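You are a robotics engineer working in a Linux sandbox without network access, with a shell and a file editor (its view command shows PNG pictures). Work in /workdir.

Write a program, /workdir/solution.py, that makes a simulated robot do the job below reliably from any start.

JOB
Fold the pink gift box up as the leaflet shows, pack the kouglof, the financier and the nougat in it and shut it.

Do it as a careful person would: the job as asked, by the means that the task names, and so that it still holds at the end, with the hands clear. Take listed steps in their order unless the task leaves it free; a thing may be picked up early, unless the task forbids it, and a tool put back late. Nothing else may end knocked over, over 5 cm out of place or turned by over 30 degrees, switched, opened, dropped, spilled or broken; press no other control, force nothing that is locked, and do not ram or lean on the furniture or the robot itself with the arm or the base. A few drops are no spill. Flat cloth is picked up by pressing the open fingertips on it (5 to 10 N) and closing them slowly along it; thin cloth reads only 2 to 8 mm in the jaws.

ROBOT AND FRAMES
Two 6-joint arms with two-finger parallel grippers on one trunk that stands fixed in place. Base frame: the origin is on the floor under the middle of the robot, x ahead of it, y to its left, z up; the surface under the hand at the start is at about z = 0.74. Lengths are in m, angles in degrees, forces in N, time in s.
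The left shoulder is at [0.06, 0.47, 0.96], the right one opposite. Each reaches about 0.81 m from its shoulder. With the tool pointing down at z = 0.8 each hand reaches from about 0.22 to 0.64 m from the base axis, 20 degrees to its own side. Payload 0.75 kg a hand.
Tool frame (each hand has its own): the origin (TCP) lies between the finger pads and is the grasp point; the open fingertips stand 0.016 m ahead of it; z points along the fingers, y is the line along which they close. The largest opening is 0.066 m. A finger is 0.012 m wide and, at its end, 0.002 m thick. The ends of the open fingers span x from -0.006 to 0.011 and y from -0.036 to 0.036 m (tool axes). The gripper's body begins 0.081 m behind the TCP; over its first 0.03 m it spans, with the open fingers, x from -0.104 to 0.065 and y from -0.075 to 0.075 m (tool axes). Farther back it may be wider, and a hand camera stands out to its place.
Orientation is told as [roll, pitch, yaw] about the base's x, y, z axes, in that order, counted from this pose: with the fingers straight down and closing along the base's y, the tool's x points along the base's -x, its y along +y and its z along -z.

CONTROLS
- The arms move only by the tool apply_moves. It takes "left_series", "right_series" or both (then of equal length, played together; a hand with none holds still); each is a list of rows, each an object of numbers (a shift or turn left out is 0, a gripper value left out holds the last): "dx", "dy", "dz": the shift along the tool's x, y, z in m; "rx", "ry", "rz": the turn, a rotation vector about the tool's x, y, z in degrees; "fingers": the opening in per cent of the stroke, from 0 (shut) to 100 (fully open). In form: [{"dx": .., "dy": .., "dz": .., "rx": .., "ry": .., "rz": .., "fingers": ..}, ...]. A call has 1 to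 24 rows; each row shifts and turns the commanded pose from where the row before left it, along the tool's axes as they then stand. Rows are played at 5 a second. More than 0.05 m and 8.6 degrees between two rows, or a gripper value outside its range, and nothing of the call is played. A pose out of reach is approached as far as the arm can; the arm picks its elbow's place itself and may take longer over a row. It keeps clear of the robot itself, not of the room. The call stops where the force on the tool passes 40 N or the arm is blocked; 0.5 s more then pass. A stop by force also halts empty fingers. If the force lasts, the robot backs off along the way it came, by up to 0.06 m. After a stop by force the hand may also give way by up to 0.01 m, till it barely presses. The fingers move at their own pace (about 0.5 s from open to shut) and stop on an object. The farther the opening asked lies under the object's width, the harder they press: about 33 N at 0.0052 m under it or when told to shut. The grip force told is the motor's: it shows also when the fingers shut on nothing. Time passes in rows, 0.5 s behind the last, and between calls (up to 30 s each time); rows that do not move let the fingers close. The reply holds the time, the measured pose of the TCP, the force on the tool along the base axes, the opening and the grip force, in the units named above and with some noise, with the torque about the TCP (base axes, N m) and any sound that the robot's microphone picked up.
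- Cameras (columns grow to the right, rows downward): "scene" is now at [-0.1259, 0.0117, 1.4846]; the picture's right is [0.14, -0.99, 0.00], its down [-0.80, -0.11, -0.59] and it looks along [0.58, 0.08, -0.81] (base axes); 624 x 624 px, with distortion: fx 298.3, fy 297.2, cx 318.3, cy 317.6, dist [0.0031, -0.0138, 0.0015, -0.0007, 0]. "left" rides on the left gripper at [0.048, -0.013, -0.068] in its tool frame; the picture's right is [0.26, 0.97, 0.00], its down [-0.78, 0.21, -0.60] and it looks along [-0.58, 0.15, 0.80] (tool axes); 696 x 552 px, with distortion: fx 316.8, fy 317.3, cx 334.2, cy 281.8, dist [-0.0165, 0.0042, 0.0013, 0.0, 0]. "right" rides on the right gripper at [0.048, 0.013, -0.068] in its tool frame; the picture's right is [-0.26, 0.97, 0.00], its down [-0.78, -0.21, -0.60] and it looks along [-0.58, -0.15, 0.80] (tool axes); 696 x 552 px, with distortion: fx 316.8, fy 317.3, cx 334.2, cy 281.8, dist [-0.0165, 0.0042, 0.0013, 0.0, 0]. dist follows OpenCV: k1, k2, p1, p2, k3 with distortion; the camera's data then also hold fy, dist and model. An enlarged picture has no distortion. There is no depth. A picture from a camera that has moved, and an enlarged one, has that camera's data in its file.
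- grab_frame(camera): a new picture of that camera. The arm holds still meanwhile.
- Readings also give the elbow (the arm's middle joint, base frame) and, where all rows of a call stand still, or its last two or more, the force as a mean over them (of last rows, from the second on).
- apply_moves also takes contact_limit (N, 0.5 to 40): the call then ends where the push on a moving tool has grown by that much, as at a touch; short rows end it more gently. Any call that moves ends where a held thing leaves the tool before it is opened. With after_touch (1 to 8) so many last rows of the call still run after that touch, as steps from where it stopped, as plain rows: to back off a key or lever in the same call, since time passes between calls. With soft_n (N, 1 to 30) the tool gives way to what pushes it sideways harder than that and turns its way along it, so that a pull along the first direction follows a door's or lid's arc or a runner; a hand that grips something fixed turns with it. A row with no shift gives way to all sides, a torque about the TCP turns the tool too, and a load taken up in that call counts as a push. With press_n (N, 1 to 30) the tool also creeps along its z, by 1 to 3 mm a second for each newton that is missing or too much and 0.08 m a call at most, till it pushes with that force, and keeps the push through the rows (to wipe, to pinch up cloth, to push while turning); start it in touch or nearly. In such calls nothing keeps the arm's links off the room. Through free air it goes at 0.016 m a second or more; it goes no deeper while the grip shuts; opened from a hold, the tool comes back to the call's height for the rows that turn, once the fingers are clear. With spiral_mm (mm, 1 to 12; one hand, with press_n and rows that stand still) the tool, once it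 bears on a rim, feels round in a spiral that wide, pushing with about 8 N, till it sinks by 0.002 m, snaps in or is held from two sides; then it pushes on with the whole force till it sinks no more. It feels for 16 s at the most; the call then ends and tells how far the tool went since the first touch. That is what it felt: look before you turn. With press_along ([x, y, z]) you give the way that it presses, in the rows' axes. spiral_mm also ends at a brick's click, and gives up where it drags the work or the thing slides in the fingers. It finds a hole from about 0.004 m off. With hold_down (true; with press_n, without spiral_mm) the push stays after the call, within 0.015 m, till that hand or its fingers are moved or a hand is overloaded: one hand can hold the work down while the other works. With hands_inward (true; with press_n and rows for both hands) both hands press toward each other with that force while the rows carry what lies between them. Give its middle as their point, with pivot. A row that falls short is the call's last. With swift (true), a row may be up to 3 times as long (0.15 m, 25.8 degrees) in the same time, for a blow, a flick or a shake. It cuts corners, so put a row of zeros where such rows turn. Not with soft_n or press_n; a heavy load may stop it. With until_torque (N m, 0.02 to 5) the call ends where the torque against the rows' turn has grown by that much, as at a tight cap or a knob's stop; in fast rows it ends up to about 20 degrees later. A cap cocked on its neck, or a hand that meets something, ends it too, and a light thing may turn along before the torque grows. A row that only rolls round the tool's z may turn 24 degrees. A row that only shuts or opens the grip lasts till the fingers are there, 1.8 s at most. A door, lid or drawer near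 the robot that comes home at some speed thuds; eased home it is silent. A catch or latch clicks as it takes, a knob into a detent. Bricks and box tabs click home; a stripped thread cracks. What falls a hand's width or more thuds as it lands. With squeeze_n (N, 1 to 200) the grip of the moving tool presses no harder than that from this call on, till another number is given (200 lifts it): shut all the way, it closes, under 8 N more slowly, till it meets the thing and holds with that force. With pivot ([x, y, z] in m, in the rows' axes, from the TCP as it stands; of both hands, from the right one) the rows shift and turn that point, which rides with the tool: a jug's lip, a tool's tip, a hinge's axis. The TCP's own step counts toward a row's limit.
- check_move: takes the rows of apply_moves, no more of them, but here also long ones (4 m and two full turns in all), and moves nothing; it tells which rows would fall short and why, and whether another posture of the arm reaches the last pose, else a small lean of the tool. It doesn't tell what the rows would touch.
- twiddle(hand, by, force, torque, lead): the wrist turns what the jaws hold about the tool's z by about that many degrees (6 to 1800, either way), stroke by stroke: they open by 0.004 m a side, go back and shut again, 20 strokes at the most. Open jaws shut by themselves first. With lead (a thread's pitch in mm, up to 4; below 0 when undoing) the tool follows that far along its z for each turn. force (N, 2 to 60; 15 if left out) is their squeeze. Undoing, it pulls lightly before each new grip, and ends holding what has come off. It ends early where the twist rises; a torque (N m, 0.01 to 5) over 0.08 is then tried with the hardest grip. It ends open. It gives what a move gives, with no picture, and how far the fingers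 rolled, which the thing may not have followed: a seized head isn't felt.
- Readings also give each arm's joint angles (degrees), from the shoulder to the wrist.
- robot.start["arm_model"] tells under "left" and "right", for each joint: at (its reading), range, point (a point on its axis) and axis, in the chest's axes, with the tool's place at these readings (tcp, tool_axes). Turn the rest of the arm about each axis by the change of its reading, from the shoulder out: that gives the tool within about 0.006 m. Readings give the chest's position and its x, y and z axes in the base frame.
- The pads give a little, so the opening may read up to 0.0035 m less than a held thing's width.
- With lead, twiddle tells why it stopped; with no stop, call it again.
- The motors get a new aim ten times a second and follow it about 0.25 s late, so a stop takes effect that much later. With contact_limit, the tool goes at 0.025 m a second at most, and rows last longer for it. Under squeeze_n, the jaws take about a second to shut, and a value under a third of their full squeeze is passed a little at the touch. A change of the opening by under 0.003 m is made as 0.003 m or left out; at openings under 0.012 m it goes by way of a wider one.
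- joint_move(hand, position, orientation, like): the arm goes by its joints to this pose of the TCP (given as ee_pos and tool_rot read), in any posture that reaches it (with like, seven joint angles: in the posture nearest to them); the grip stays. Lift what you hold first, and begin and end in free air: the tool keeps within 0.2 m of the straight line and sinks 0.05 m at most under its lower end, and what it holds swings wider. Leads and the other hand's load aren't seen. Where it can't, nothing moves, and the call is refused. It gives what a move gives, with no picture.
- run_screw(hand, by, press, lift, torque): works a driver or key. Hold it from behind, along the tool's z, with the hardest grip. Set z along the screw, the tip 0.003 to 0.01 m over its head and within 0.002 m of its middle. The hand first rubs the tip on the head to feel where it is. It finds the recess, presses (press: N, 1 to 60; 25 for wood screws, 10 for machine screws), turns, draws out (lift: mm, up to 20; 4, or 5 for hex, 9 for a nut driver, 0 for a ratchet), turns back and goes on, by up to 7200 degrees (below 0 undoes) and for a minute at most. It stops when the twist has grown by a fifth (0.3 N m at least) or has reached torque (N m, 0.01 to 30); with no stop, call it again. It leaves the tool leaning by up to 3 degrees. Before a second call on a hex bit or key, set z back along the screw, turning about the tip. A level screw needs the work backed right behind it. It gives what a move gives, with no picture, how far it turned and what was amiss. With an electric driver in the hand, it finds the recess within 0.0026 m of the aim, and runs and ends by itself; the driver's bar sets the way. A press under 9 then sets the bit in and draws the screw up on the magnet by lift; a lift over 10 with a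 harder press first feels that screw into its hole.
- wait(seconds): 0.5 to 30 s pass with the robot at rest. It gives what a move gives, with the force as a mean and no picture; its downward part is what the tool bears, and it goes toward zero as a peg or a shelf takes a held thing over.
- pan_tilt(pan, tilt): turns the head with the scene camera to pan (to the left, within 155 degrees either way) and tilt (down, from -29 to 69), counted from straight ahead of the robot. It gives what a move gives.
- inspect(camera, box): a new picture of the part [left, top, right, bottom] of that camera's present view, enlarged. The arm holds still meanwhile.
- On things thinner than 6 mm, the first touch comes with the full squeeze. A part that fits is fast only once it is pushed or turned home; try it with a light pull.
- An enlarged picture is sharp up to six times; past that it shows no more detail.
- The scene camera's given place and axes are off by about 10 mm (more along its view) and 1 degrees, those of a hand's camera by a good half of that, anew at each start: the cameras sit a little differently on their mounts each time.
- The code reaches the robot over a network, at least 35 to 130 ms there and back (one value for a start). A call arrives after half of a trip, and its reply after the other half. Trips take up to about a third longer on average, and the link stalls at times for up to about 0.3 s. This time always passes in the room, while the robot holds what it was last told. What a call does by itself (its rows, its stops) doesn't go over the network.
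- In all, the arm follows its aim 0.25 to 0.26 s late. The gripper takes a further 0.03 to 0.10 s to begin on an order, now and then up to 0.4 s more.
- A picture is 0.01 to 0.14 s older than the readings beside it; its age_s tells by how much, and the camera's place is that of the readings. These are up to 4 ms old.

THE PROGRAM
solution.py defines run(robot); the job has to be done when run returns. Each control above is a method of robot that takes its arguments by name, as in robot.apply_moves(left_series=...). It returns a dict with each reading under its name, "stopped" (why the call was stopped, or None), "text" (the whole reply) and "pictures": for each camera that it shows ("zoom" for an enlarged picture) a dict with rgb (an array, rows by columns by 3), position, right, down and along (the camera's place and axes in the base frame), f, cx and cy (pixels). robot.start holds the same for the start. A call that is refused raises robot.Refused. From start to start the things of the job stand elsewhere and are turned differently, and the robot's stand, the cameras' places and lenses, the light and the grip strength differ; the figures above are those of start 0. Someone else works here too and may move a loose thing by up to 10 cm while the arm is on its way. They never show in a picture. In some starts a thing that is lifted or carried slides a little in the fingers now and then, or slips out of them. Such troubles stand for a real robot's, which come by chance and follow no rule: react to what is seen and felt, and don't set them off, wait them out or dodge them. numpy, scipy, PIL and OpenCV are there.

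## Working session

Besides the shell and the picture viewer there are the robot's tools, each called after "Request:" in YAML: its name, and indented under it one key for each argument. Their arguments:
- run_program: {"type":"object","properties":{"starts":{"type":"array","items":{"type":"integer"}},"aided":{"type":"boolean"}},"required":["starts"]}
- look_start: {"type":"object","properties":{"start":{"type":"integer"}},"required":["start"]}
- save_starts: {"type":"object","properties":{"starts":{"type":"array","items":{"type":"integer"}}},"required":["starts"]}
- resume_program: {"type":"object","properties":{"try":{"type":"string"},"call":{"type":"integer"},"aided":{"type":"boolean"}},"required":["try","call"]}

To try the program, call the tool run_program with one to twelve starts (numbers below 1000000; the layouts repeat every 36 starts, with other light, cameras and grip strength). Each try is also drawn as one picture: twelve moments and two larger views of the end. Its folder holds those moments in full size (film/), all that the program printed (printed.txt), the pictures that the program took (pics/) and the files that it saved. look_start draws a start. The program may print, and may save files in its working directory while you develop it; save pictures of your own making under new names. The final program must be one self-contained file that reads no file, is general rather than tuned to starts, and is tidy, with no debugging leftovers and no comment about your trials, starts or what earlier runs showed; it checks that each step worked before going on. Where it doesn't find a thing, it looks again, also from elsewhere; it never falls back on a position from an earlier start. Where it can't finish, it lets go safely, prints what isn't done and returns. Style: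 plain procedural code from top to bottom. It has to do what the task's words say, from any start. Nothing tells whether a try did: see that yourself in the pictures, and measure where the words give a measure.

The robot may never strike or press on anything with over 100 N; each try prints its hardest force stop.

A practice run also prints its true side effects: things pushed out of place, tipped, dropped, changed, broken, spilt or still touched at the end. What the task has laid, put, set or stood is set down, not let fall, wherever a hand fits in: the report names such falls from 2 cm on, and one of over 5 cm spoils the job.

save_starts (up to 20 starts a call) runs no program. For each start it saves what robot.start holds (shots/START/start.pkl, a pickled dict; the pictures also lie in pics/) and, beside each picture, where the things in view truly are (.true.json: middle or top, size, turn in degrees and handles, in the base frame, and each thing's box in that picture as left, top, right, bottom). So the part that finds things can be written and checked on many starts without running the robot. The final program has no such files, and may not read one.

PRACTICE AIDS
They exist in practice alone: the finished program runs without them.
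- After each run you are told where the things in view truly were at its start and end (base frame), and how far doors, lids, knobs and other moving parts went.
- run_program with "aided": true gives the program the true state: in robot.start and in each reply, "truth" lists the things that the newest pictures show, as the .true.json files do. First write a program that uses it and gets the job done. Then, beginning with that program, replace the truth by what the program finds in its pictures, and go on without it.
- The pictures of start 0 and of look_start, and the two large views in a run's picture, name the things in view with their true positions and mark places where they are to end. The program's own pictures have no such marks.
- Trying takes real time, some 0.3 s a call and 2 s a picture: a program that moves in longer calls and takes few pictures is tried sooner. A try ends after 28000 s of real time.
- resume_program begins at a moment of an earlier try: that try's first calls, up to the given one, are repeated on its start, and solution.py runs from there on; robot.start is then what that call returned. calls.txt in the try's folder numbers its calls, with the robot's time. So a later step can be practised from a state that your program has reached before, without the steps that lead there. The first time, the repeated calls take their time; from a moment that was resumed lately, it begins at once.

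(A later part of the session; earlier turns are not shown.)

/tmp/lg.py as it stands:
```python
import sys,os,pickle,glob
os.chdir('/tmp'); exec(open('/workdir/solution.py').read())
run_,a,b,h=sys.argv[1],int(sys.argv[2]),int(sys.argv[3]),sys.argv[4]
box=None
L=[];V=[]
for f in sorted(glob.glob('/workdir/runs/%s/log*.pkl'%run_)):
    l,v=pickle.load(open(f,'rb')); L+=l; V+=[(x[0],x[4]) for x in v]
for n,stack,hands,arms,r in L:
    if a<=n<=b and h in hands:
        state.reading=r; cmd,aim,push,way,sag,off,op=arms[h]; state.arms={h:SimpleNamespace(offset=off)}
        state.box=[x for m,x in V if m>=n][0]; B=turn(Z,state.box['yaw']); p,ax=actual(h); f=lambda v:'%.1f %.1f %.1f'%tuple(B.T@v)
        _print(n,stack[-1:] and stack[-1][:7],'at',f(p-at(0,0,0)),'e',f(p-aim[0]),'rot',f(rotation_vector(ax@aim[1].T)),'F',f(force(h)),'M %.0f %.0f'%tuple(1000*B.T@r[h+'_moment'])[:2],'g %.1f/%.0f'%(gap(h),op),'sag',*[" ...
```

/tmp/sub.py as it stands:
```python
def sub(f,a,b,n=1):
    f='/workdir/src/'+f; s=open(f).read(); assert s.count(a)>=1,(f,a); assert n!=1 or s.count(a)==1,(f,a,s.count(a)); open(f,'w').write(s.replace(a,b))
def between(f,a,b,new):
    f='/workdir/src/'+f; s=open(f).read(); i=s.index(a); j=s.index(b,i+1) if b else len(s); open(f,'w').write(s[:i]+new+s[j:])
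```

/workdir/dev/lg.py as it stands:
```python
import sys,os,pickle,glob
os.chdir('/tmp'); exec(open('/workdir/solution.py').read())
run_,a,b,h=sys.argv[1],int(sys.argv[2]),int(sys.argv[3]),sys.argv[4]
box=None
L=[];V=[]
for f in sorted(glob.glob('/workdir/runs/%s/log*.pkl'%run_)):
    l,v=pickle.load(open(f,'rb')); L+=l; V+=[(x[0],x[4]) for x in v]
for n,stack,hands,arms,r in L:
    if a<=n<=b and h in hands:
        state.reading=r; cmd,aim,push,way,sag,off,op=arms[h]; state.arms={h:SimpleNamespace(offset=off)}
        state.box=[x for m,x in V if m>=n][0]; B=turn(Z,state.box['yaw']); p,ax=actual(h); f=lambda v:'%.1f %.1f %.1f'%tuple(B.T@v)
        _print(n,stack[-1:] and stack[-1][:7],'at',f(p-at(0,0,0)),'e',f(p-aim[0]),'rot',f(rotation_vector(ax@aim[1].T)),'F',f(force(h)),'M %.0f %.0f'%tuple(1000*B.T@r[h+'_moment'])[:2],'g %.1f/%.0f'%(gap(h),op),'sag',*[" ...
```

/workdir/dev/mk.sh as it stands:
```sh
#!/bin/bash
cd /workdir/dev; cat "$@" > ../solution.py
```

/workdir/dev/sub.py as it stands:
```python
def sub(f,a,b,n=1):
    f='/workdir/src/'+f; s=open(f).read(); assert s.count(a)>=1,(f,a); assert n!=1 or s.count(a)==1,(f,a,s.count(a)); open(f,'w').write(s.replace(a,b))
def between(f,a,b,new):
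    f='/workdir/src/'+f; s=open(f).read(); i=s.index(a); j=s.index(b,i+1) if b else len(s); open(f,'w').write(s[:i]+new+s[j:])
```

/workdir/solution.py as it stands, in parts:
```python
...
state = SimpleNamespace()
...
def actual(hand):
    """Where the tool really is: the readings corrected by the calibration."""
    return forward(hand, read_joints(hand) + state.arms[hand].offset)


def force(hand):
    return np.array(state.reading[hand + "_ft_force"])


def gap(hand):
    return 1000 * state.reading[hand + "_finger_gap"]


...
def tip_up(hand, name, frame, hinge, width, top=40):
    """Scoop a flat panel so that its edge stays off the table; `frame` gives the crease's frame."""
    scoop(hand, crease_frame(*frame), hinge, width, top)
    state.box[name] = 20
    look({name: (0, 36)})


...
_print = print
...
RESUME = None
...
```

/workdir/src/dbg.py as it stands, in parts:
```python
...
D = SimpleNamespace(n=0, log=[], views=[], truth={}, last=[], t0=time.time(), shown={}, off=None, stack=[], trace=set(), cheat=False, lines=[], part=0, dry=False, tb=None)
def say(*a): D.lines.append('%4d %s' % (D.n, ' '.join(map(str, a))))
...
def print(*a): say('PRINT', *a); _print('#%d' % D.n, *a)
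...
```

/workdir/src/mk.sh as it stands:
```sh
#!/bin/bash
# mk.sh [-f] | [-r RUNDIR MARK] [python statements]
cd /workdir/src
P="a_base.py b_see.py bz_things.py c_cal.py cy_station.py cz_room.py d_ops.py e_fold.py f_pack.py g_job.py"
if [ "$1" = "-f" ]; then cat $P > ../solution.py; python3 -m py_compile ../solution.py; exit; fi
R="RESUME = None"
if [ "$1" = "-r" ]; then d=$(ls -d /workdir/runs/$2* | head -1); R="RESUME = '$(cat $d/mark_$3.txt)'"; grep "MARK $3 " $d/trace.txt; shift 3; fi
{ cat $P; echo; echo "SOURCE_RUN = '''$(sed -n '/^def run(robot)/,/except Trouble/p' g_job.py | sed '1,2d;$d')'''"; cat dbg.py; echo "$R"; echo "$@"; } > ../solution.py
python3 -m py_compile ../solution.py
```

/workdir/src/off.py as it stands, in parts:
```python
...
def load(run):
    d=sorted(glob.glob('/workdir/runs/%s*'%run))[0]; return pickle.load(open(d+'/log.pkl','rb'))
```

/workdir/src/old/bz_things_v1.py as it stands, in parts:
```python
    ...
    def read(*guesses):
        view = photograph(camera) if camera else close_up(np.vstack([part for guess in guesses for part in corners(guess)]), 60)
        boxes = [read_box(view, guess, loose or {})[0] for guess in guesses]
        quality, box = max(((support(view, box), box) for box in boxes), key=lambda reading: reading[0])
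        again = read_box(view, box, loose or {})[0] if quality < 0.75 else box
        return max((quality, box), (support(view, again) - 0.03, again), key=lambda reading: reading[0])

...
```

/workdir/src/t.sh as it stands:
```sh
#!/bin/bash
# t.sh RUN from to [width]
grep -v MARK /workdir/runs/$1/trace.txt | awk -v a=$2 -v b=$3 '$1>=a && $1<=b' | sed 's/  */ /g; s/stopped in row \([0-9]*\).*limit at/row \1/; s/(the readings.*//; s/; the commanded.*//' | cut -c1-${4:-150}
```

View /workdir/runs/089_start19/film.png

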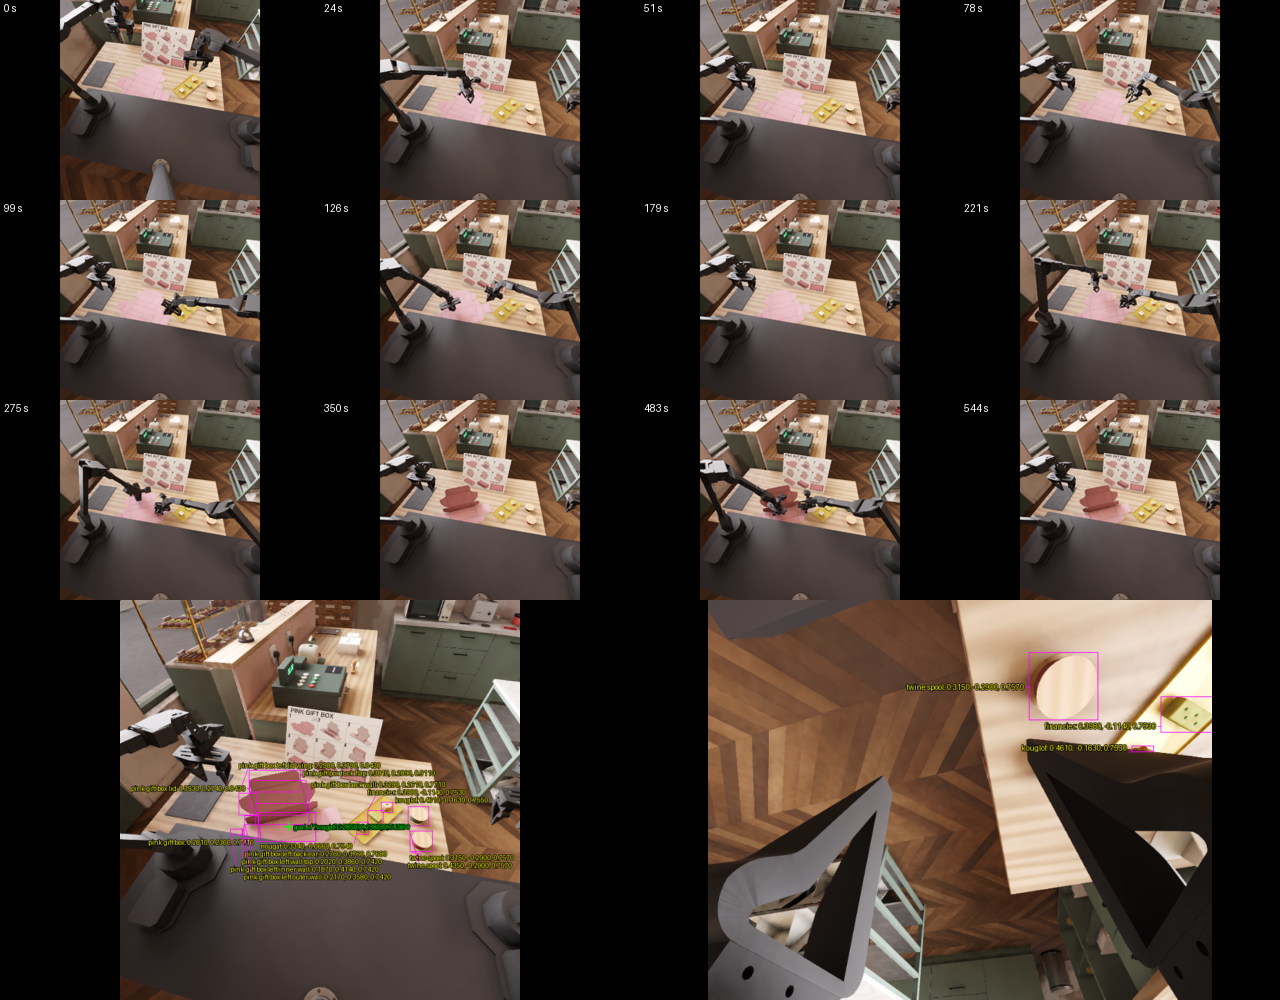

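```bash
cd /workdir/src; sed -i 's/state.box=\[x for m,x in V if m>=n\]\[0\]/state.box=([x for m,x in V if m>=n]+[V[-1][1]])[0]/' /tmp/lg.py; cp /tmp/lg.py ../dev/; python3 /tmp/lg.py 089_start9 759 775 right | cut -c1-130; ./t.sh 089_start0 636 690 200; grep -h "pressed" ../runs/089_start*/trace.txt | awk '{print $3, $(NF-1)}' | sed 's/\[.* / /' | sort | awk '{a[$1]=a[$1]" "$2} END{for(k in a) print k, a[k]}' | cut -c1-900
```

```text
759 pack at 156.4 -101.0 11.2 e -0.4 2.2 0.9 rot 0.5 0.2 0.3 F -0.1 -3.4 1.4 M 4 28 g 44.4/0 sag -0.0 -0.1 0.4 -0.1 -0.1 0.0
762 pack at 157.6 -101.7 44.7 e 0.9 1.4 -10.7 rot 0.1 -0.2 0.2 F 0.0 0.8 -1.7 M 6 42 g 24.9/0 sag -0.0 -0.1 0.4 -0.1 -0.1 0.0
764 withdra at 156.4 -104.0 84.6 e -0.3 -0.8 -1.8 rot -0.2 -0.1 -0.0 F -0.4 -0.3 -1.8 M 50 -50 g 0.0/0 sag 0.0 0.0 0.0 0.0 0.0 0.0
765 withdra at 156.4 -104.2 86.2 e -0.3 -1.0 -0.1 rot -0.2 0.0 -0.0 F -0.8 0.1 -1.9 M 86 2 g 0.0/0 sag 0.0 0.1 0.2 -0.1 -0.1 0.1
766 withdra at 157.0 -103.2 27.5 e 0.3 -0.1 9.2 rot 0.3 0.2 -0.3 F 0.2 -2.6 12.0 M -140 20 g 0.0/0 sag 0.0 0.1 0.2 -0.1 -0.1 0.1
767 withdra at 158.0 -98.8 26.1 e 1.3 4.3 7.8 rot 0.7 0.4 0.2 F -0.2 -8.8 15.8 M -104 22 g 0.0/0 sag -0.1 -0.8 0.5 0.1 0.2 0.1
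768 withdra at 157.6 -98.4 24.8 e 0.9 4.7 6.5 rot 1.0 -0.2 -0.1 F 0.9 0.5 19.6 M -114 102 g 0.0/0 sag -0.2 -1.0 -0.2 0.4 0.8 -0.1
769 withdra at 157.6 -98.3 24.4 e 0.9 4.8 6.1 rot 1.2 -0.3 -0.0 F 1.7 1.9 22.6 M -82 126 g 0.0/0 sag -0.2 -1.4 -0.6 0.4 0.9 -0.1
770 withdra at 157.7 -98.2 22.8 e 0.9 4.9 12.4 rot 1.4 -0.2 0.1 F 2.6 -4.6 27.6 M -204 122 g 0.0/0 sag -0.2 -1.4 -0.6 0.4 0.9 -0.1
771 withdra at 146.8 -97.7 9.9 e -10.0 5.5 -0.4 rot 1.0 0.3 0.9 F 0.0 0.3 -1.7 M 30 -40 g 66.1/66 sag -0.2 -1.4 -0.6 0.4 0.9 -0.1
772 withdra at 146.6 -96.8 10.8 e -0.2 0.9 0.9 rot 0.3 -0.1 0.0 F -0.2 1.7 -1.7 M -84 12 g 66.1/66 sag 0.0 0.0 0.0 0.0 0.0 0.0
773 withdra at 166.3 -80.0 97.1 e -1.6 2.8 7.2 rot 1.2 -0.1 -0.1 F 1.5 0.8 -1.2 M 94 8 g 66.1/66 sag 0.0 0.0 0.0 0.0 0.0 0.0
775 withdra at 259.3 -418.9 246.9 e 0.5 -0.4 1.9 rot 0.2 -0.0 -0.0 F 1.3 1.5 1.7 M 4 -22 g 66.1/66 sag 0.0 0.0 0.0 0.0 0.0 0.0
 644 grip r[161 -111 10 e 0 -1 0 F 0 0 4 g27]
 646 peak (316 75 -41) r[161 -111 10 e 0 -1 0 F 0 2 4 g27]
 647 STOP stopped in row 4 (right hand): the held thing left the tool
 647 PRINT While packing the cakes: a move was stopped: stopped in row 4 (right hand): the held thing left the tool
 647 withdraw
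 663 cake financier q 0.92 [ 336. -124.] 117 ([0.343, -0.12, 0.752], 117.0, 0)
 664 cake kouglof q 0.77 [433. -84.] 0 ([0.437, -0.078, 0.755], 116.0, 0)
 665 cake nougat q 0.97 [ 289. -152.] 24 ([0.293, -0.147, 0.754], 116.0, 0)
 665 pack financier
 674 grip r[149 -131 8 e 0 -3 -2 F 1 -0 3 g27]
 676 peak (316 75 -41) r[149 -131 8 e 0 -3 -2 F 1 1 4 g27]
 684 pack kouglof
l  10 11 11 11 12 12 19 20 20 20 20 20 21 21 21 22 22 22 22 22 22 23 23 24 24 25 25 26 26 26 26 26 28 28 28 28 28 28 29 29 29 30 30 30 30 31 32 32 33 34
r  14 15 17 18 18 18 19 19 19 19 19 19 20 20 20 20 21 21 21 21 21 21 21 21 21 22 22 22 22 22 22 22 22 22 22 22 22 22 23 23 23 23 23 23 23 23 24 24 24 24 24 24 24 24 24 24 24 24 24 25 25 25 25 25 25 25 25 25 25 26 26 26 27 27 29
```

```bash
cd /workdir/src; ./t.sh 089_start0 325 356 200; echo; ./t.sh 089_start7 60 330 180; echo; ./t.sh 089_start16 192 225 200
```

```text
 327 grip l[-40 -57 30 e 0 -1 -2 F -0 1 7 g2]
 340 STOP row 5 45 N 
 340 PRINT While folding the right front ear: a move was stopped: row 5 45 N 
 340 withdraw
 345 look (347 209 -92) front 74 | q 0.87 
 351 pressed l[-33 -40 5 e -3 -5 2 F -4 -3 34 g0]
 352 fold_ear right front

 70 == 2 raise_back()
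 70 slide [283. 195. -62.]
 77 pressed r[129 78 2 e 5 3 -1 F 0 -0 21 g0]
 83 pressed l[-61 56 4 e -1 -4 0 F -2 -2 28 g0] r[129 78 2 e 4 4 -1 F 0 1 22 g0]
 89 PRINT While lifting the lid: the right arm does not reach [418. 130. 743.].
 89 withdraw
 98 look (278 202 -78) | q 0.94 
 98 slide [283. 195. -62.]
 104 pressed r[154 -2 2 e 4 -2 -1 F -0 2 20 g0]
 114 pressed l[-63 57 4 e -3 -3 0 F -2 -0 18 g0] r[154 -2 2 e 4 -2 -2 F -2 2 21 g0]
 132 pressed r[87 -23 2 e 2 -3 -2 F 0 2 24 g0]
 133 tip_up left flap
 150 look (284 196 -67) | q 0.94 
 157 look (283 195 -68) | q 0.96 
 164 pressed r[87 -22 2 e 2 -2 -2 F 2 -1 24 g0]
 165 tip_up left flap
 182 look (283 195 -67) | q 0.94 
 189 look (282 195 -67) | q 0.96 
 196 pressed r[87 -22 2 e 2 -2 -2 F 3 -3 24 g0]
 197 tip_up left flap
 215 look (282 195 -67) | q 0.95 
 222 look (282 195 -67) | q 0.95 
 229 pressed r[88 -23 2 e 3 -4 -2 F 4 -3 25 g0]
 230 tip_up left flap
 246 look (282 195 -67) | q 0.95 
 253 look (282 195 -67) | q 0.96 
 262 pressed r[88 -23 2 e 3 -4 -2 F 1 2 21 g0]
 263 tip_up left flap
 283 look (282 195 -67) flap 6 | q 0.94 
 290 look (281 194 -67) | q 0.96 
 290 PRINT While lifting the lid: tipping the flap up did not work.
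 290 withdraw
 291 look (281 194 -67) | q 0.95 
 298 pressed r[87 -21 2 e 2 -2 -2 F 1 -0 23 g0]
 299 tip_up left flap
 321 peak (281 194 -67) flap 49 l[-21 227 20 e -1 5 5 F -0 2 29 g49] r[86 -21 2 e 1 -1 -2 F 0 -0 24 g0]
 324 look (281 194 -67) flap 25 | q 0.95 flap 31!25
 324 lift_lid

 194 pressed r[151 -2 3 e 1 -2 -1 F -1 4 22 g0]
 202 pressed l[-35 -6 5 e -5 -1 2 F -2 -1 27 g0] r[151 -2 3 e 1 -2 -1 F -3 6 20 g0]
 204 STOP row 8 40 N 
 204 PRINT While tipping the right inner wall up: a move was stopped: row 8 40 N 
 204 withdraw
 213 look (321 232 -74) back 83 rbe -22 rw -1 | q 0.97 
 213 slide [ 380. 240. -107.]
 220 pressed r[153 -3 3 e 3 -4 -1 F 4 -2 25 g0]
```

```bash
cd /workdir/src; python3 /tmp/lg.py 089_start7 134 150 left | cut -c1-110; echo; python3 /tmp/lg.py 089_start7 198 215 left | cut -c1-110; echo; python3 /tmp/lg.py 089_start7 300 324 left | cut -c1-110
```

```text
135 tip_up at -24.0 232.4 100.2 e -4.0 -0.5 -1.6 rot -0.2 0.3 0.2 F -3.3 -3.1 -0.8 M 12 28 g 65.8/66 sag 0.0 0
136 tip_up at -21.3 233.2 11.2 e -1.3 0.3 -0.6 rot -0.3 0.1 0.1 F 0.2 -0.4 0.3 M -2 22 g 65.8/66 sag 0.0 0.0 0
137 tip_up at -20.8 233.5 3.0 e -0.8 0.6 -1.3 rot 0.4 -0.1 -0.3 F 1.9 0.2 20.8 M 688 39 g 65.5/66 sag 0.0 0.0 
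138 tip_up at -20.8 233.4 2.9 e -0.8 0.5 -1.4 rot 0.4 -0.1 -0.3 F 1.1 1.6 19.7 M 638 49 g 65.5/66 sag 0.0 0.0 
139 tip_up at -20.9 233.3 2.8 e -0.9 0.4 -0.4 rot 0.3 0.1 -0.3 F 1.7 2.1 15.7 M 483 16 g 65.6/66 sag 0.0 0.0 0
140 tip_up at -20.9 233.6 2.4 e -0.9 0.8 1.3 rot 0.2 -0.1 -0.3 F -1.0 -0.8 21.9 M 656 171 g 65.2/66 sag 0.0 0.
141 tip_up at -21.3 233.1 2.5 e -1.3 0.2 2.0 rot 0.2 0.0 -0.2 F 4.0 4.2 12.3 M -470 -10 g 65.5/66 sag 0.0 0.0 
142 tip_up at -21.4 233.2 2.6 e -1.4 0.3 4.4 rot 0.2 -0.3 0.0 F 0.5 2.3 24.0 M -832 32 g 65.7/66 sag 0.0 0.0 0
143 tip_up at -21.9 233.1 3.3 e -1.9 2.8 4.3 rot 0.5 -0.3 0.3 F 2.8 5.5 14.0 M -472 -42 g 53.1/49 sag 0.0 0.0 
144 tip_up at -21.9 233.7 5.9 e -1.9 4.5 3.2 rot 0.2 -0.7 0.3 F 4.6 7.9 12.0 M -475 57 g 51.4/47 sag 0.0 0.0 0
145 tip_up at -22.1 233.1 7.7 e -2.1 4.1 4.0 rot 0.1 -0.6 0.6 F 2.6 7.2 15.0 M -512 72 g 51.2/47 sag 0.0 0.0 0
146 tip_up at -22.0 232.9 9.5 e -2.0 4.2 4.8 rot 0.2 -0.8 0.6 F 3.5 7.0 15.3 M -539 137 g 51.2/47 sag 0.0 0.0 
147 tip_up at -22.3 230.2 10.5 e -2.3 2.0 4.8 rot 0.1 -0.4 1.1 F 1.1 3.7 18.2 M -346 79 g 46.0/47 sag 0.0 0.0 
148 tip_up at -15.6 224.7 19.5 e 4.4 2.8 2.6 rot 0.4 -0.6 -0.1 F 2.0 2.2 -2.8 M 0 0 g 66.0/66 sag 0.0 0.0 0.0 
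149 tip_up at -21.4 233.1 49.0 e -1.4 0.3 -2.5 rot 0.1 0.3 -0.1 F -2.8 -2.8 0.2 M -2 22 g 66.0/66 sag 0.0 0.0 

199 tip_up at -19.7 229.8 100.6 e 0.3 -3.1 -1.2 rot -0.3 0.3 0.1 F -2.0 -3.0 0.3 M 1 54 g 65.6/66 sag 0.0 0.0 
200 tip_up at -19.6 229.7 10.0 e 0.4 -3.2 -1.8 rot -0.1 0.1 -0.3 F -0.3 0.5 1.1 M 21 24 g 65.6/66 sag 0.0 0.0 
201 tip_up at -20.9 232.5 11.6 e -0.9 -0.4 -0.2 rot -0.3 0.2 0.1 F -2.4 -2.6 1.6 M 4 -67 g 65.6/66 sag 0.2 -0.
202 tip_up at -19.6 234.9 3.0 e 0.4 2.1 -1.3 rot 0.4 -0.2 -0.0 F 4.7 1.5 16.1 M 514 88 g 65.3/66 sag 0.2 -0.0 
203 tip_up at -19.7 234.9 2.9 e 0.3 2.1 -1.4 rot 0.5 -0.2 -0.2 F 3.7 1.9 18.0 M 530 49 g 65.5/66 sag 0.2 -0.0 
204 tip_up at -19.7 234.7 2.6 e 0.3 1.8 -0.1 rot 0.7 0.1 -0.2 F 4.0 3.2 16.4 M 550 19 g 65.7/66 sag 0.2 -0.0 0
205 tip_up at -19.4 235.1 2.3 e 0.6 2.3 1.4 rot 0.4 -0.2 -0.2 F 1.1 1.9 20.3 M 645 142 g 65.5/66 sag 0.2 -0.0 
206 tip_up at -19.8 235.0 2.3 e 0.2 2.1 2.5 rot 0.2 -0.1 0.3 F 3.0 4.8 14.6 M -542 -0 g 65.3/66 sag 0.2 -0.0 0
207 tip_up at -19.8 235.3 2.2 e 0.2 2.5 4.6 rot -0.0 -0.2 0.4 F 0.4 1.4 26.5 M -1016 111 g 65.7/66 sag 0.2 -0.
208 tip_up at -20.2 233.1 3.2 e -0.2 2.8 4.8 rot 0.4 -0.3 0.2 F 1.5 3.3 15.7 M -338 -108 g 53.8/49 sag 0.2 -0.
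209 tip_up at -20.1 234.2 6.1 e -0.1 4.9 4.2 rot 0.6 -0.7 0.3 F 3.8 7.3 14.8 M -459 95 g 50.7/47 sag 0.2 -0.0 
210 tip_up at -20.1 233.8 7.8 e -0.1 4.8 4.8 rot 0.3 -0.5 0.4 F 4.3 6.6 13.4 M -472 13 g 50.6/47 sag 0.2 -0.0 
211 tip_up at -20.3 233.7 9.5 e -0.3 5.0 5.5 rot 0.3 -0.8 0.5 F 4.0 6.0 15.5 M -550 111 g 50.5/47 sag 0.2 -0.0
212 tip_up at -20.4 231.4 10.6 e -0.4 3.2 5.6 rot -0.0 -0.7 0.9 F 4.0 4.7 14.8 M -240 101 g 46.6/47 sag 0.2 -0
213 tip_up at -16.7 226.8 19.1 e 3.3 4.6 2.2 rot 0.6 -0.2 0.2 F 2.1 1.5 -1.8 M -15 -37 g 66.0/66 sag 0.2 -0.0 
214 tip_up at -20.8 234.1 51.9 e -0.8 1.3 0.4 rot -0.2 0.1 0.3 F -3.2 -3.8 0.6 M 45 3 g 66.0/66 sag 0.2 -0.0 0

301 tip_up at -19.0 233.9 101.4 e 1.0 1.0 -0.4 rot -0.3 0.1 0.1 F -2.5 -2.6 0.5 M -71 63 g 65.7/66 sag 0.0 0.0
302 tip_up at -20.6 232.8 12.6 e -0.6 -0.1 0.8 rot -0.0 -0.0 -0.2 F 0.6 -0.3 0.6 M -21 52 g 65.7/66 sag 0.0 0.
303 tip_up at -21.4 232.6 3.1 e -1.4 -0.3 -1.2 rot 0.4 0.1 -0.5 F 1.3 1.5 18.3 M 574 72 g 65.5/66 sag 0.0 0.0 
304 tip_up at -21.4 232.6 2.9 e -1.4 -0.3 -1.4 rot 0.6 -0.0 -0.5 F 1.1 1.7 20.6 M 767 -10 g 65.6/66 sag 0.0 0.
305 tip_up at -21.3 232.5 2.9 e -1.3 -0.4 -0.6 rot 0.4 0.3 -0.3 F 2.1 2.3 12.6 M 419 40 g 65.7/66 sag 0.0 0.0 
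306 tip_up at -21.2 232.6 2.5 e -1.2 -0.2 1.4 rot 0.3 -0.0 -0.2 F 0.2 0.5 19.2 M 576 103 g 65.5/66 sag 0.0 0.0
307 tip_up at -21.2 232.6 2.5 e -1.2 -0.2 2.6 rot 0.1 0.1 -0.2 F 0.8 1.7 19.0 M -252 20 g 65.1/66 sag 0.0 0.0 
308 tip_up at -21.1 232.9 2.7 e -1.1 0.0 4.1 rot 0.1 -0.3 -0.1 F 1.6 3.6 17.7 M -612 118 g 65.7/66 sag 0.0 0.0
309 tip_up at -21.4 233.7 3.2 e -1.4 3.4 3.8 rot 0.7 -0.4 0.1 F 2.6 5.6 16.4 M -375 115 g 51.5/49 sag 0.0 0.0 
310 tip_up at -21.4 233.3 6.1 e -1.4 4.1 3.0 rot 0.5 -0.6 0.1 F 3.8 5.9 15.4 M -412 131 g 51.3/47 sag 0.0 0.0 
311 tip_up at -21.2 233.2 7.4 e -1.2 4.2 3.4 rot 0.3 -0.4 0.1 F 2.5 6.4 14.9 M -499 27 g 51.2/47 sag 0.0 0.0 0
312 tip_up at -21.4 232.7 9.7 e -1.4 4.0 4.6 rot 0.4 -0.4 0.1 F 3.7 6.9 16.0 M -485 162 g 51.0/47 sag 0.0 0.0 
313 tip_up at -21.5 232.2 11.3 e -1.5 4.0 5.2 rot 0.2 -0.6 0.2 F 2.8 4.7 19.6 M -606 235 g 50.8/47 sag 0.0 0.0
314 tip_up at -21.5 231.7 12.9 e -1.5 4.2 5.4 rot 0.2 -0.5 0.3 F 0.3 2.5 19.9 M -581 192 g 50.7/47 sag 0.0 0.0
315 tip_up at -21.5 230.7 14.7 e -1.5 4.0 5.9 rot 0.3 -0.6 0.3 F 1.6 5.2 18.4 M -502 224 g 50.4/47 sag 0.0 0.0
316 tip_up at -20.8 230.7 16.1 e -0.8 4.9 6.1 rot 0.1 -0.9 0.7 F 1.7 3.8 19.6 M -463 87 g 49.4/47 sag 0.0 0.0 
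317 tip_up at -21.2 229.6 17.6 e -1.2 4.8 6.3 rot 0.3 -0.9 0.7 F 0.5 2.1 27.9 M -560 216 g 49.2/47 sag 0.0 0.0
318 tip_up at -21.1 228.6 19.0 e -1.1 4.9 5.6 rot -0.1 -0.9 0.7 F 0.8 3.5 26.5 M -461 141 g 49.1/47 sag 0.0 0.
319 tip_up at -21.0 226.9 20.4 e -1.0 4.5 5.0 rot 0.3 -0.9 0.7 F -1.2 1.8 28.4 M -515 142 g 49.0/47 sag 0.0 0.
322 tip_up at -21.2 219.7 27.0 e -1.2 1.1 0.7 rot 0.4 -0.0 -0.0 F 1.9 0.9 -2.4 M 32 -3 g 65.9/66 sag 0.0 0.0 0
323 tip_up at -22.5 232.5 50.2 e -2.5 -0.3 -1.3 rot -0.1 0.4 0.0 F -2.2 -3.0 0.5 M 0 0 g 66.0/66 sag 0.0 0.0 0
```

```bash
cd /workdir/src; for s in 0 1 3 5 7 9 16 19; do echo "== $s: $(grep -c 'tip_up left flap' ../runs/089_start$s/trace.txt) $(grep -c 'tip_up left right inner' ../runs/089_start$s/trace.txt) $(grep -c 'tip_up left left inner' ../runs/089_start$s/trace.txt) $(grep -c 'tip_up left front' ../runs/089_start$s/trace.txt) calls $(tail -1 ../runs/089_start$s/calls.txt)"; done; python3 /tmp/lg.py 089_start0 335 341 left | cut -c1-110;  python3 /tmp/lg.py 089_start16 197 205 left | cut -c1-110; cat dbg.py | head -140
```

```text
== 0: 2 1 1 1 calls 821 1458.9 s grab_frame
== 1: 1 1 1 1 calls 727 1326.7 s grab_frame
== 3: 1 1 1 1 calls 770 1357.3 s grab_frame
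== 5: 2 1 1 1 calls 769 1321.2 s grab_frame
== 7: 6 1 1 1 calls 960 1597.6 s grab_frame
== 9: 2 1 1 1 calls 775 1367.9 s apply_moves
== 16: 2 1 1 1 calls 829 1393.2 s grab_frame
== 19: 3 0 0 0 calls 323 544.0 s inspect
335 [] at -41.6 -37.5 89.8 e -1.9 -1.5 -1.4 rot -0.3 0.1 -0.2 F -2.1 -2.5 0.6 M -23 49 g 0.0/0 sag 0.0 0.0 0.0
337 [] at -31.5 -36.4 10.4 e -1.5 -0.4 -1.5 rot -0.2 -0.1 0.1 F -1.9 -0.4 1.3 M -41 7 g 0.0/0 sag 0.0 0.0 0.0 
338 [] at -28.8 -35.2 13.4 e 1.3 0.7 1.5 rot 0.3 -0.0 0.0 F -0.7 -0.1 -2.3 M 21 -19 g 0.0/0 sag -0.2 0.1 0.1 0
339 [] at -28.8 -36.1 12.0 e 1.3 -0.2 0.1 rot 0.1 -0.2 -0.2 F 1.2 -0.0 1.2 M -13 49 g 0.0/0 sag -0.0 -0.0 0.1 
340 [] at -32.5 -40.8 5.4 e -2.5 -4.9 1.5 rot -0.6 0.3 -0.6 F 0.2 -0.1 -0.4 M 42 -27 g 0.0/0 sag -0.0 -0.0 0.1
341 withdra at -29.2 -35.9 24.9 e 3.4 4.9 5.6 rot 1.1 -0.7 0.2 F 0.4 0.0 -2.4 M 52 -37 g 0.0/0 sag 0.0 0.0 0.0
197 slide at -32.4 -6.7 9.2 e -2.4 -1.7 -2.3 rot -0.1 0.4 -0.0 F -2.1 0.0 1.3 M -13 -5 g 0.0/0 sag 0.0 0.0 0.0
198 slide at -27.6 -5.6 12.5 e 2.4 -0.6 0.9 rot -0.0 -0.5 -0.3 F -0.3 -0.1 -2.8 M 9 -4 g 0.0/0 sag 0.1 0.2 0.2
199 slide at -30.8 -4.7 12.1 e -0.8 0.3 0.6 rot 0.2 0.3 0.1 F -0.7 -0.4 -0.1 M 23 -21 g 0.0/0 sag 0.2 0.1 0.1 
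200 slide at -34.8 -5.7 4.8 e -4.8 -0.7 1.3 rot -0.4 0.8 0.5 F -3.4 -2.0 29.0 M -17 259 g 0.0/0 sag 0.2 0.1 0.
201 slide at -34.8 -5.9 4.9 e -4.8 -0.9 0.6 rot -0.3 0.7 0.4 F 2.5 -0.2 12.6 M -64 127 g 0.0/0 sag 0.2 0.1 0.1
202 slide at -34.8 -5.8 4.9 e -4.8 -0.8 1.6 rot -0.1 0.7 0.5 F -2.1 -1.1 27.0 M -35 267 g 0.0/0 sag 0.2 0.1 0.
204 slide at -42.0 18.5 5.3 e -23.4 -72.8 2.1 rot -0.2 0.4 30.6 F 0.1 0.3 0.1 M 1 -22 g 0.0/0 sag 0.2 0.1 0.1 


# ---- development aids
import pickle, base64, zlib, time, traceback, inspect as _inspect
np.set_printoptions(linewidth=200, suppress=True, precision=1)
D = SimpleNamespace(n=0, log=[], views=[], truth={}, last=[], t0=time.time(), shown={}, off=None, stack=[], trace=set(), cheat=False, lines=[], part=0, dry=False, tb=None)
def say(*a): D.lines.append('%4d %s' % (D.n, ' '.join(map(str, a))))
_print = print
def print(*a): say('PRINT', *a); _print('#%d' % D.n, *a)
_call = call
def call(name, **arguments):
    r = _call(name, **arguments); D.n += 1
    if r.get('pictures'):
        D.last = r.get('truth', [])
        for t in D.last: D.truth[t['name'].replace('pink gift box ', '')] = t
    if name == 'apply_moves':
        D.log.append((D.n, list(D.stack), [k[:-7] for k in arguments if k.endswith('_series')], {h: (a.command, a.aim, a.push, a.way.copy(), a.sag.copy(), a.offset.copy(), a.opening) for h, a in state.arms.items()},
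                      {k: v for k, v in r.items() if k not in ('pictures', 'truth', 'text')}))
    for l in r['text'].split('\n'):
        if 'heard' in l: say('   ', l[:120])
    if r.get('stopped'): say('    STOP', r['stopped'][:160])
    return r
_as_view = as_view
def as_view(picture, camera):
    p = {**picture, 'rgb': cv2.imencode('.jpg', picture['rgb'][..., ::-1], [cv2.IMWRITE_JPEG_QUALITY, 96, cv2.IMWRITE_JPEG_SAMPLING_FACTOR, cv2.IMWRITE_JPEG_SAMPLING_FACTOR_444])[1]}
    D.views.append((D.n, camera, p, {k: x for k, x in state.reading.items() if k not in ('pictures', 'truth', 'text')}, dict(getattr(state, 'box', {})), D.last, dict(state.mounts), {h: a.offset for h, a in state.arms.items()}))
    return _as_view(picture, camera)
def dump():
    pickle.dump((D.log, D.views), open('log%02d.pkl' % D.part, 'wb')); D.part += 1; D.log, D.views = [], []
    open('trace.txt', 'w').write('\n'.join(D.lines) + '\n')
def mark(name):
    s = {k: v for k, v in vars(state).items() if k not in ('robot', 'reading', 'shots')}
    if 'overview' in s: s['overview'] = SimpleNamespace(**{**vars(s['overview']), 'rgb': np.zeros((624, 1, 1), 'u1'), 'colours': None})
    open('mark_%s.txt' % name, 'w').write(base64.b64encode(zlib.compress(pickle.dumps((D.n, s, D.off, name)))).decode())
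    say('MARK', name, 'call', D.n, 'clock', state.reading.get('clock'), 'real %.0f' % (time.time() - D.t0))
def restore(robot):
    D.n, s, D.off, name = pickle.loads(zlib.decompress(base64.b64decode(RESUME)))
    state.locked = set(); vars(state).update(s); [vars(a).setdefault('held_at',0) for a in state.arms.values()]; state.robot = robot; state.shots = []; state.reading = robot.start
    if 'left_ee_pos' not in robot.start: call('wait', seconds=0.5)
    return name
NAMES = {'front wall': 'front', 'back wall': 'back', 'tuck flap': 'flap'}
for _s in ('left', 'right'): NAMES.update({_s + ' outer wall': _s + ' outer', _s + ' wall top': _s + ' top', _s + ' inner wall': _s + ' inner', _s + ' lid wing': _s + ' wing'})
def truth_box(last=None, box=None):
    b = dict(box if box is not None else state.box); last = D.last if last is None else last
    for t in last:
        n = t['name'].replace('pink gift box ', '')
        if n == 'pink gift box': b['x'], b['y'], b['yaw'], b['tilt'] = t['centre'][0] * 1000, t['centre'][1] * 1000, t['yaw'], t['tilt']
        if 'now' in t and NAMES.get(n, n) in PANELS: b[NAMES.get(n, n)] = t['now']
    return b
def abbr(h): return ''.join(w[0] for w in h.split()) if ' ' in h else h
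def short(b):
    ch = [h for h in HINGES if abs(D.shown.get(h, 0) - b[h]) > 2.5]; D.shown.update({h: b[h] for h in ch})
    return '(%.0f %.0f %.0f%s) ' % (b['x'], b['y'], b['yaw'], ' tilt %s' % b['tilt'] if b.get('tilt') else '') + ' '.join('%s %.0f' % (abbr(h), b[h]) for h in ch)
def tips():
    B = turn(Z, state.box['yaw']); out = []
    for h, a in state.arms.items():
        if a.aim[0][2] < TABLE + 230:
            p = actual(h)[0]; f = lambda v: '%.0f %.0f %.0f' % tuple(B.T @ v)
            out.append('%s[%s e %s F %s g%.0f]' % (h[0], f(p - at(0, 0, 0)), f(p - a.aim[0]), f(force(h)), gap(h)))
    return ' '.join(out)
def peek(tag):
    if D.truth: close_up(np.vstack(corners(state.box)), 40); D.tb = truth_box(box=D.tb)
    say('   ', tag, short(D.tb) if D.truth else '', tips())
_look = look
def look(loose=None, *alt, **o):
    _look(loose, *alt, **o); b = state.box
    if not D.truth: return say('    look', short(b), 'q %.2f' % state.support)
    t = D.tb = truth_box(box=D.tb)
    if D.off is None: D.off = place() - place(t)
    e = place() - place(t) - D.off
    fresh = truth_box(box={})
    bad = [h for h in HINGES if h in fresh and abs(b[h] - t[h]) > (5 if h in (loose or ()) else 9)]
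    if loose or bad or spread_of(e) > 7 or state.support < 0.7:
        say('    look', short(t), '| q %.2f' % state.support, 'E %s' % e if spread_of(e) > 7 else '', *['%s %.0f!%.0f' % (abbr(h), b[h], t[h]) for h in bad])
    if D.cheat:
        b.update({h: t[h] for h in bad if abs(b[h] - t[h]) > 10})
        if spread_of(e) > 18: b.update(zip(('x', 'y', 'yaw'), place(t) + D.off))
MN = ['q1', 'q2', 'q3', 'q4', 'q5', 'q6', 'plat', 'table', 'things', 'other', 'box']
def note(hand, what, keys, cloud, tips, limit, moved=()):
    m = np.min([margins(hand, k, c, tips, c is cloud) for k, c in zip(keys, [cloud] * (len(keys) - len(moved)) + list(moved))], axis=0)
    bad = ' '.join('%s %.0f' % (n, v) for n, v in zip(MN, m) if v < limit)
    if bad: say('    plan', hand[0], what, '|', bad)
_easiest = easiest
def easiest(hand, plan, *choices, **o):
    best = _easiest(hand, plan, *choices, **o); keys = plan(*best); cloud = box_points(o.get('folds'), o.get('ignore', ()))
    note(hand, str(best).replace(' ', ''), keys, cloud, 22, 5, [box_points(dict(zip(("x", "y", "yaw"), s)), o.get('ignore', ())) for s in o.get('way', ())])
    return best
_play = play
def play(paths, **o):
    caller = _inspect.stack(0)[1].function
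    if caller == 'travel':
        for h, rows in paths.items(): note(h, 'travel', rows, box_points(), 0, -1)
    _play(paths, **o)
    if caller == 'move' and D.stack and D.stack[-1] in D.trace and _inspect.stack(0)[2].function == D.stack[-1]: (wall(next(iter(paths)), 'L') if D.stack[-1] in ('crease_top', 'roll_over', 'click_home') else 0, D.stack[-1] in ('crease_top', 'roll_over', 'click_home')) [1] or peek('L%d' % (_inspect.stack(0)[2].lineno - globals()['_' + D.stack[-1]].__code__.co_firstlineno))
_rest = rest
def rest(seconds): _rest(seconds); D.dry or peek('peak')
def wrapped(name):
    f = globals()['_' + name] = globals()[name]
    def g(*a, **k):
        D.dry or D.stack or mark('c%d' % D.n) or D.lines.pop()
        say('  ' * len(D.stack) + name, *[np.round(x) if isinstance(x, np.ndarray) else x for x in a[:3] if isinstance(x, (str, int, np.ndarray))]); D.stack.append(name)
        try: return f(*a, **k)
        finally: D.stack.pop()
    globals()[name] = g
for _n in 'calibrate slide carry tip_up lift_lid overfold_back fold_front fold_ear raise_side square_back crease_top roll_over click_home bend_wing pinch_wing bend_flap pack shut_lid press_lid withdraw'.split(): wrapped(_n)
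_press = press
def press(hand, *a): _press(hand, *a); say('    pressed', tips())
_grip = grip
def grip(hand, n): _grip(hand, n); say('    grip', tips())
_find_cake = find_cake
def find_cake(name):
    c = _find_cake(name); t = D.truth.get(name)
    say('    cake', name, 'q %.2f' % c.quality, np.round(c.foot[:2]), c.yaw, t and (t['centre'], t['yaw'], t['tilt'])); return c
STAGES = [l.strip() for l in SOURCE_RUN.split('\n')]
def run(robot):
    try:
        first = 0
        if RESUME: restore(robot); first = state.stage
        if EXP:
            try: exec(EXP, globals())
            finally: _print('\n'.join(l[5:] for l in D.lines if 'MARK' not in l)[-QUIET:])
            return
        for i in range(first, min(len(STAGES), LAST)):
            state.stage, state.robot = i, robot
            if i: say('==', i, STAGES[i]); D.dry or (mark('s%d' % i), dump())
            exec(STAGES[i], globals(), {'robot': robot})
        print('END', state.reading.get('clock'), 'real %.0f' % (time.time() - D.t0))
    except Trouble as trouble:
        print('NOT DONE stage', state.stage, trouble); D.dry or withdraw()
    except Exception:
        print(traceback.format_exc()[-700:])
    finally: D.dry or (mark('end'), dump())
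LAST, EXP, QUIET = 99, None, 1
def wall(hand, tag=''):
    close_up(np.vstack(corners(state.box)), 40); t = D.tb = truth_box(box=D.tb); o, p, i = [t[hand + n] for n in (' outer', ' top', ' inner')]
    say(tag, '%.1f %.1f %.1f' % (o, p, i), 'tab %.1f %.1f' % tuple(chain_point((58.1, o), (6.9, p), (58.3, i)) * (-1, 1) + (0, 1.5)), 'ears %.0f %.0f' % (t[hand + ' front ear'], t[hand + ' back ear']), re.search(hand[0] + r'\[.*?\]|$', tips())[0])
```

```bash
cd /workdir/dev; cat > sc.py <<'EOF'
import sys,os,pickle,glob
os.chdir('/tmp'); exec(open('/workdir/solution.py').read())
for run_ in sys.argv[1:]:
    L=[];V=[]
    for f in sorted(glob.glob('/workdir/runs/%s/log*.pkl'%run_)):
        l,v=pickle.load(open(f,'rb')); L+=l
    groups=[];last=-99
    for n,stack,hands,arms,r in L:
        if stack[-1:]==['tip_up'] and 'left' in hands:
            cmd,aim,push,way,sag,off,op=arms['left']
            if push[2]<-15:
                if n-last>4: groups.append([])
                last=n; groups[-1].append((n,arms['left'],r))
    for g in groups:
        out=[]
        for i,(n,(cmd,aim,push,way,sag,off,op),r) in enumerate(g):
            state.reading=r; state.arms={'left':SimpleNamespace(offset=off)}; p,ax=actual('left')
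            y=ax[:,1]; m=1000*np.array(r['left_moment'])@np.cross(y,Z)/33; sl=math.degrees(math.asin(y[2]))
            nxt=g[i+1][1][6] if i+1<len(g) else 0
            if op>60 and (i+2<len(g) and g[i+2][1][6]<60): out.append('(%.1f F%.0f m%.0f)'%(sl,force('left')[2],m))
            elif op<60: out.append('%.0f:%.1f/%.0f'%(sl,gap('left'),force('left')[2]))
        _print(run_[4:],g[0][0],*out[:7],'..',len(out)-2,out[-1])
EOF
python3 sc.py 089_start0 089_start5 089_start7 089_start9 089_start16 089_start19 089_start1
```

```text
start0 96 (-2.9 F17 m17) (-2.2 F17 m-18) -2:59.1/16 4:58.9/16 9:50.5/11 12:50.0/14 16:49.7/16 .. 7 24:45.6/20
start0 129 (-2.5 F20 m17) (-1.9 F18 m-20) -2:57.8/18 4:57.5/15 9:50.0/12 12:50.0/16 16:49.7/17 .. 11 40:48.9/30
start0 218 (2.3 F13 m-7) (2.0 F16 m13) 2:59.1/18 -4:50.2/15 -8:50.2/17 -11:50.2/20 -16:50.2/19 .. 11 -39:50.2/32
start0 244 (-2.4 F24 m3) (-2.3 F37 m-20) -2:57.8/20 4:51.8/15 8:51.8/31 12:51.8/34 16:51.6/26 .. 11 39:51.6/26
start0 273 (2.5 F23 m-14) (1.9 F23 m24) 2:59.9/22 -4:59.7/24 -8:59.7/24 -12:59.4/24 -16:59.1/25 .. 10 -36:54.3/25
start5 88 (-2.8 F16 m-0) (-2.6 F19 m-22) -2:53.0/12 4:50.5/13 8:50.3/12 12:50.3/13 16:50.0/15 .. 8 28:45.5/19
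start5 125 (-3.0 F22 m18) (-2.7 F15 m-17) -2:52.2/13 4:52.0/13 8:51.0/12 12:50.8/13 16:50.8/13 .. 11 41:48.0/26
start5 212 (2.5 F18 m-16) (1.9 F20 m12) 1:54.0/16 -4:52.2/16 -8:52.2/16 -12:52.2/17 -16:52.2/20 .. 11 -40:51.7/28
start5 239 (-2.6 F26 m8) (-2.2 F22 m-20) -2:52.0/16 4:50.3/10 8:50.3/28 12:50.3/26 16:50.3/26 .. 11 40:50.0/28
start5 266 (2.3 F25 m-20) (2.1 F24 m23) 2:59.0/24 -4:59.0/24 -8:58.7/25 -12:58.5/25 -16:55.8/26 .. 10 -36:54.2/26
start7 137 (-2.3 F12 m-14) (-1.8 F24 m-25) -2:53.1/14 4:51.4/12 8:51.2/15 12:51.2/15 16:46.0/18 .. 5 16:46.0/18
start7 170 (-2.5 F20 m17) (-2.2 F16 m-19) -2:53.1/13 4:50.0/12 8:50.0/12 12:49.9/13 16:45.9/15 .. 5 16:45.9/15
start7 202 (-2.3 F15 m-16) (-2.0 F26 m-31) -2:53.8/16 5:50.7/15 8:50.6/13 12:50.5/16 16:46.6/15 .. 5 16:46.6/15
start7 234 (-2.9 F22 m20) (-2.3 F16 m-18) -2:53.1/14 4:52.9/12 8:51.2/13 12:51.0/14 16:46.9/15 .. 5 16:46.9/15
start7 269 (-2.7 F21 m17) (-2.3 F16 m-18) -2:52.2/16 4:51.9/14 8:50.0/12 12:49.9/12 16:49.8/11 .. 7 24:45.6/16
start7 303 (-2.4 F19 m-8) (-1.9 F18 m-19) -1:51.5/16 4:51.3/15 8:51.2/15 12:51.0/16 16:50.8/20 .. 11 40:49.0/28
start7 391 (2.4 F18 m-10) (2.0 F19 m11) 1:52.1/17 -4:52.0/15 -8:52.0/16 -12:52.0/16 -16:51.9/18 .. 11 -39:51.8/27
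start7 420 (-2.3 F22 m9) (-2.0 F22 m-18) -2:51.0/8 4:49.7/10 8:49.6/26 12:49.6/26 16:49.6/24 .. 11 39:49.5/28
start7 450 (2.4 F25 m10) (2.1 F24 m23) 2:56.1/23 -4:56.0/23 -8:56.0/24 -12:56.0/21 -16:55.8/23 .. 10 -36:54.3/25
start9 154 (-2.7 F18 m15) (-2.5 F20 m-18) -2:52.2/12 4:50.2/11 8:49.9/12 12:49.9/16 16:49.9/14 .. 6 20:45.8/15
start9 186 (-2.7 F23 m19) (-2.3 F16 m-17) -2:52.2/12 4:50.2/11 8:49.9/12 12:49.9/14 16:49.9/15 .. 11 40:49.0/28
start9 297 (2.1 F18 m-5) (1.9 F18 m20) 1:56.5/15 -4:50.2/15 -8:50.2/16 -12:50.2/18 -16:50.2/21 .. 11 -39:50.2/29
start9 326 (-2.5 F23 m14) (-2.2 F30 m-20) -2:51.6/12 4:49.6/14 8:49.6/22 11:49.6/31 16:49.6/29 .. 11 39:49.6/27
start9 355 (2.4 F22 m-16) (2.0 F20 m21) 2:56.0/21 -4:56.0/21 -8:56.0/22 -12:56.0/22 -16:55.7/25 .. 10 -36:54.2/25
start16 106 (-2.6 F17 m15) (-2.3 F17 m-16) -2:61.2/17 4:60.8/16 8:60.4/17 13:50.5/12 16:46.0/16 .. 5 16:46.0/16
start16 137 (-3.0 F18 m16) (-2.3 F17 m-13) -2:58.1/18 4:50.9/13 8:50.5/13 12:50.5/14 16:50.5/15 .. 11 40:49.0/27
start16 252 (2.0 F13 m4) (1.8 F26 m23) 1:54.0/14 -4:52.1/13 -8:52.1/14 -12:52.1/15 -16:52.1/20 .. 11 -39:52.1/25
start16 279 (-2.1 F21 m-7) (-2.0 F25 m-16) -2:52.1/10 4:51.7/14 8:51.7/15 12:51.7/26 15:51.7/22 .. 11 39:51.7/25
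start16 306 (2.3 F25 m-17) (1.9 F24 m22) 2:60.8/27 -4:60.8/24 -8:60.4/24 -12:60.4/24 -16:60.0/27 .. 10 -36:54.3/27
start19 92 (-2.5 F14 m-10) (-2.1 F27 m-31) -2:60.9/19 4:60.5/18 8:60.5/20 12:46.5/21 .. 4 12:46.5/21
start19 125 (-2.4 F15 m-15) (-2.2 F26 m-29) -2:60.9/18 4:60.5/17 8:60.2/18 12:59.8/21 16:47.9/16 .. 5 16:47.9/16
start19 156 (-2.4 F14 m-16) (-2.2 F26 m-30) -2:61.9/18 4:61.6/17 9:51.4/11 12:51.1/15 16:51.1/17 .. 11 40:49.0/28
start1 85 (-2.8 F17 m-2) (-2.4 F18 m-21) -2:62.1/18 4:61.8/16 8:61.5/18 12:60.9/20 16:49.6/13 .. 11 40:49.0/28
start1 168 (2.2 F17 m4) (1.9 F17 m18) 2:61.2/17 -4:56.8/16 -8:53.9/16 -12:53.4/15 -16:53.4/19 .. 11 -40:53.1/28
start1 196 (-2.5 F22 m14) (-2.2 F30 m-29) -2:54.2/14 4:49.9/10 8:49.6/27 12:49.6/26 16:49.6/27 .. 11 39:49.6/27
start1 223 (2.1 F19 m3) (2.0 F24 m25) 2:59.4/22 -4:59.2/24 -8:58.9/25 -12:58.9/24 -16:58.6/26 .. 10 -36:55.7/25
```

```bash
cd /workdir/src; cat ex.sh; for s in 0 5 7 9 16 19; do echo $s $(grep 'tip_up left flap' ../runs/089_start$s/trace.txt | awk '{print $1}'); done
cat > exn.py <<'EOF'
"""exn.py file.py 'statements' RUN:CALL ... : one dev build that resumes from any of several marks"""
import sys,subprocess
f,st,*ms=sys.argv[1:]
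d={}
for m in ms:
    run,c=m.split(':'); n=c.lstrip('c')
    if c[0]=='s': n=[l.split()[0] for l in open('/workdir/runs/%s/trace.txt'%run) if 'MARK %s '%c in l][0]
    else: c='c'+n
    t=[float(l.split()[1]) for l in open('/workdir/runs/%s/calls.txt'%run) if l.split()[0]==n][0]
    d[t]=open('/workdir/runs/%s/mark_%s.txt'%(run,c)).read(); print(run,n,t)
code="RESUMES=%r\nRESUME=1\n"%d+("EXP=%r\n"%open(f).read() if f!='-' else '')+st
subprocess.run(['./mk.sh']); open('/workdir/solution.py','a').write(code+'\n')
EOF
python3 - <<'EOF'
exec(open('/tmp/sub.py').read())
sub('dbg.py',"""    D.n, s, D.off, name = pickle.loads(zlib.decompress(base64.b64decode(RESUME)))""","""    text = RESUME if RESUME != 1 else RESUMES[min(RESUMES, key=lambda t: abs(t - (robot.start.get('clock') or robot.wait(seconds=0.5)['clock'])))]
    D.n, s, D.off, name = pickle.loads(zlib.decompress(base64.b64decode(text)))""")
EOF
cat > /tmp/e1.py <<'EOF'
tip_up("left", "flap", ("back", -20, 180, 16), 157.5, 51.8)
say(*['%.1f/%.0f' % (1000*r['left_finger_gap'], r['left_ft_force'][2]) for n,st,h,a,r in D.log if a['left'][6] < 60 and a['left'][2][2] < -15])
EOF
python3 exn.py /tmp/e1.py "QUIET=420" 089_start7:133 089_start19:88 089_start16:102 089_start9:150
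```

```text
#!/bin/bash
# ex.sh RUN MARK file [statements]
cd /workdir/src; ./mk.sh -r $1 $2 "EXP=r'''$(cat $3)'''; $4"; echo "${2#c}"
0 92 125
5 84 120
7 133 165 197 230 263 299
9 150 182
16 102 133
19 88 121 152
089_start7 133 202.4
089_start19 88 145.3
089_start16 102 157.4
089_start9 150 252.1
```

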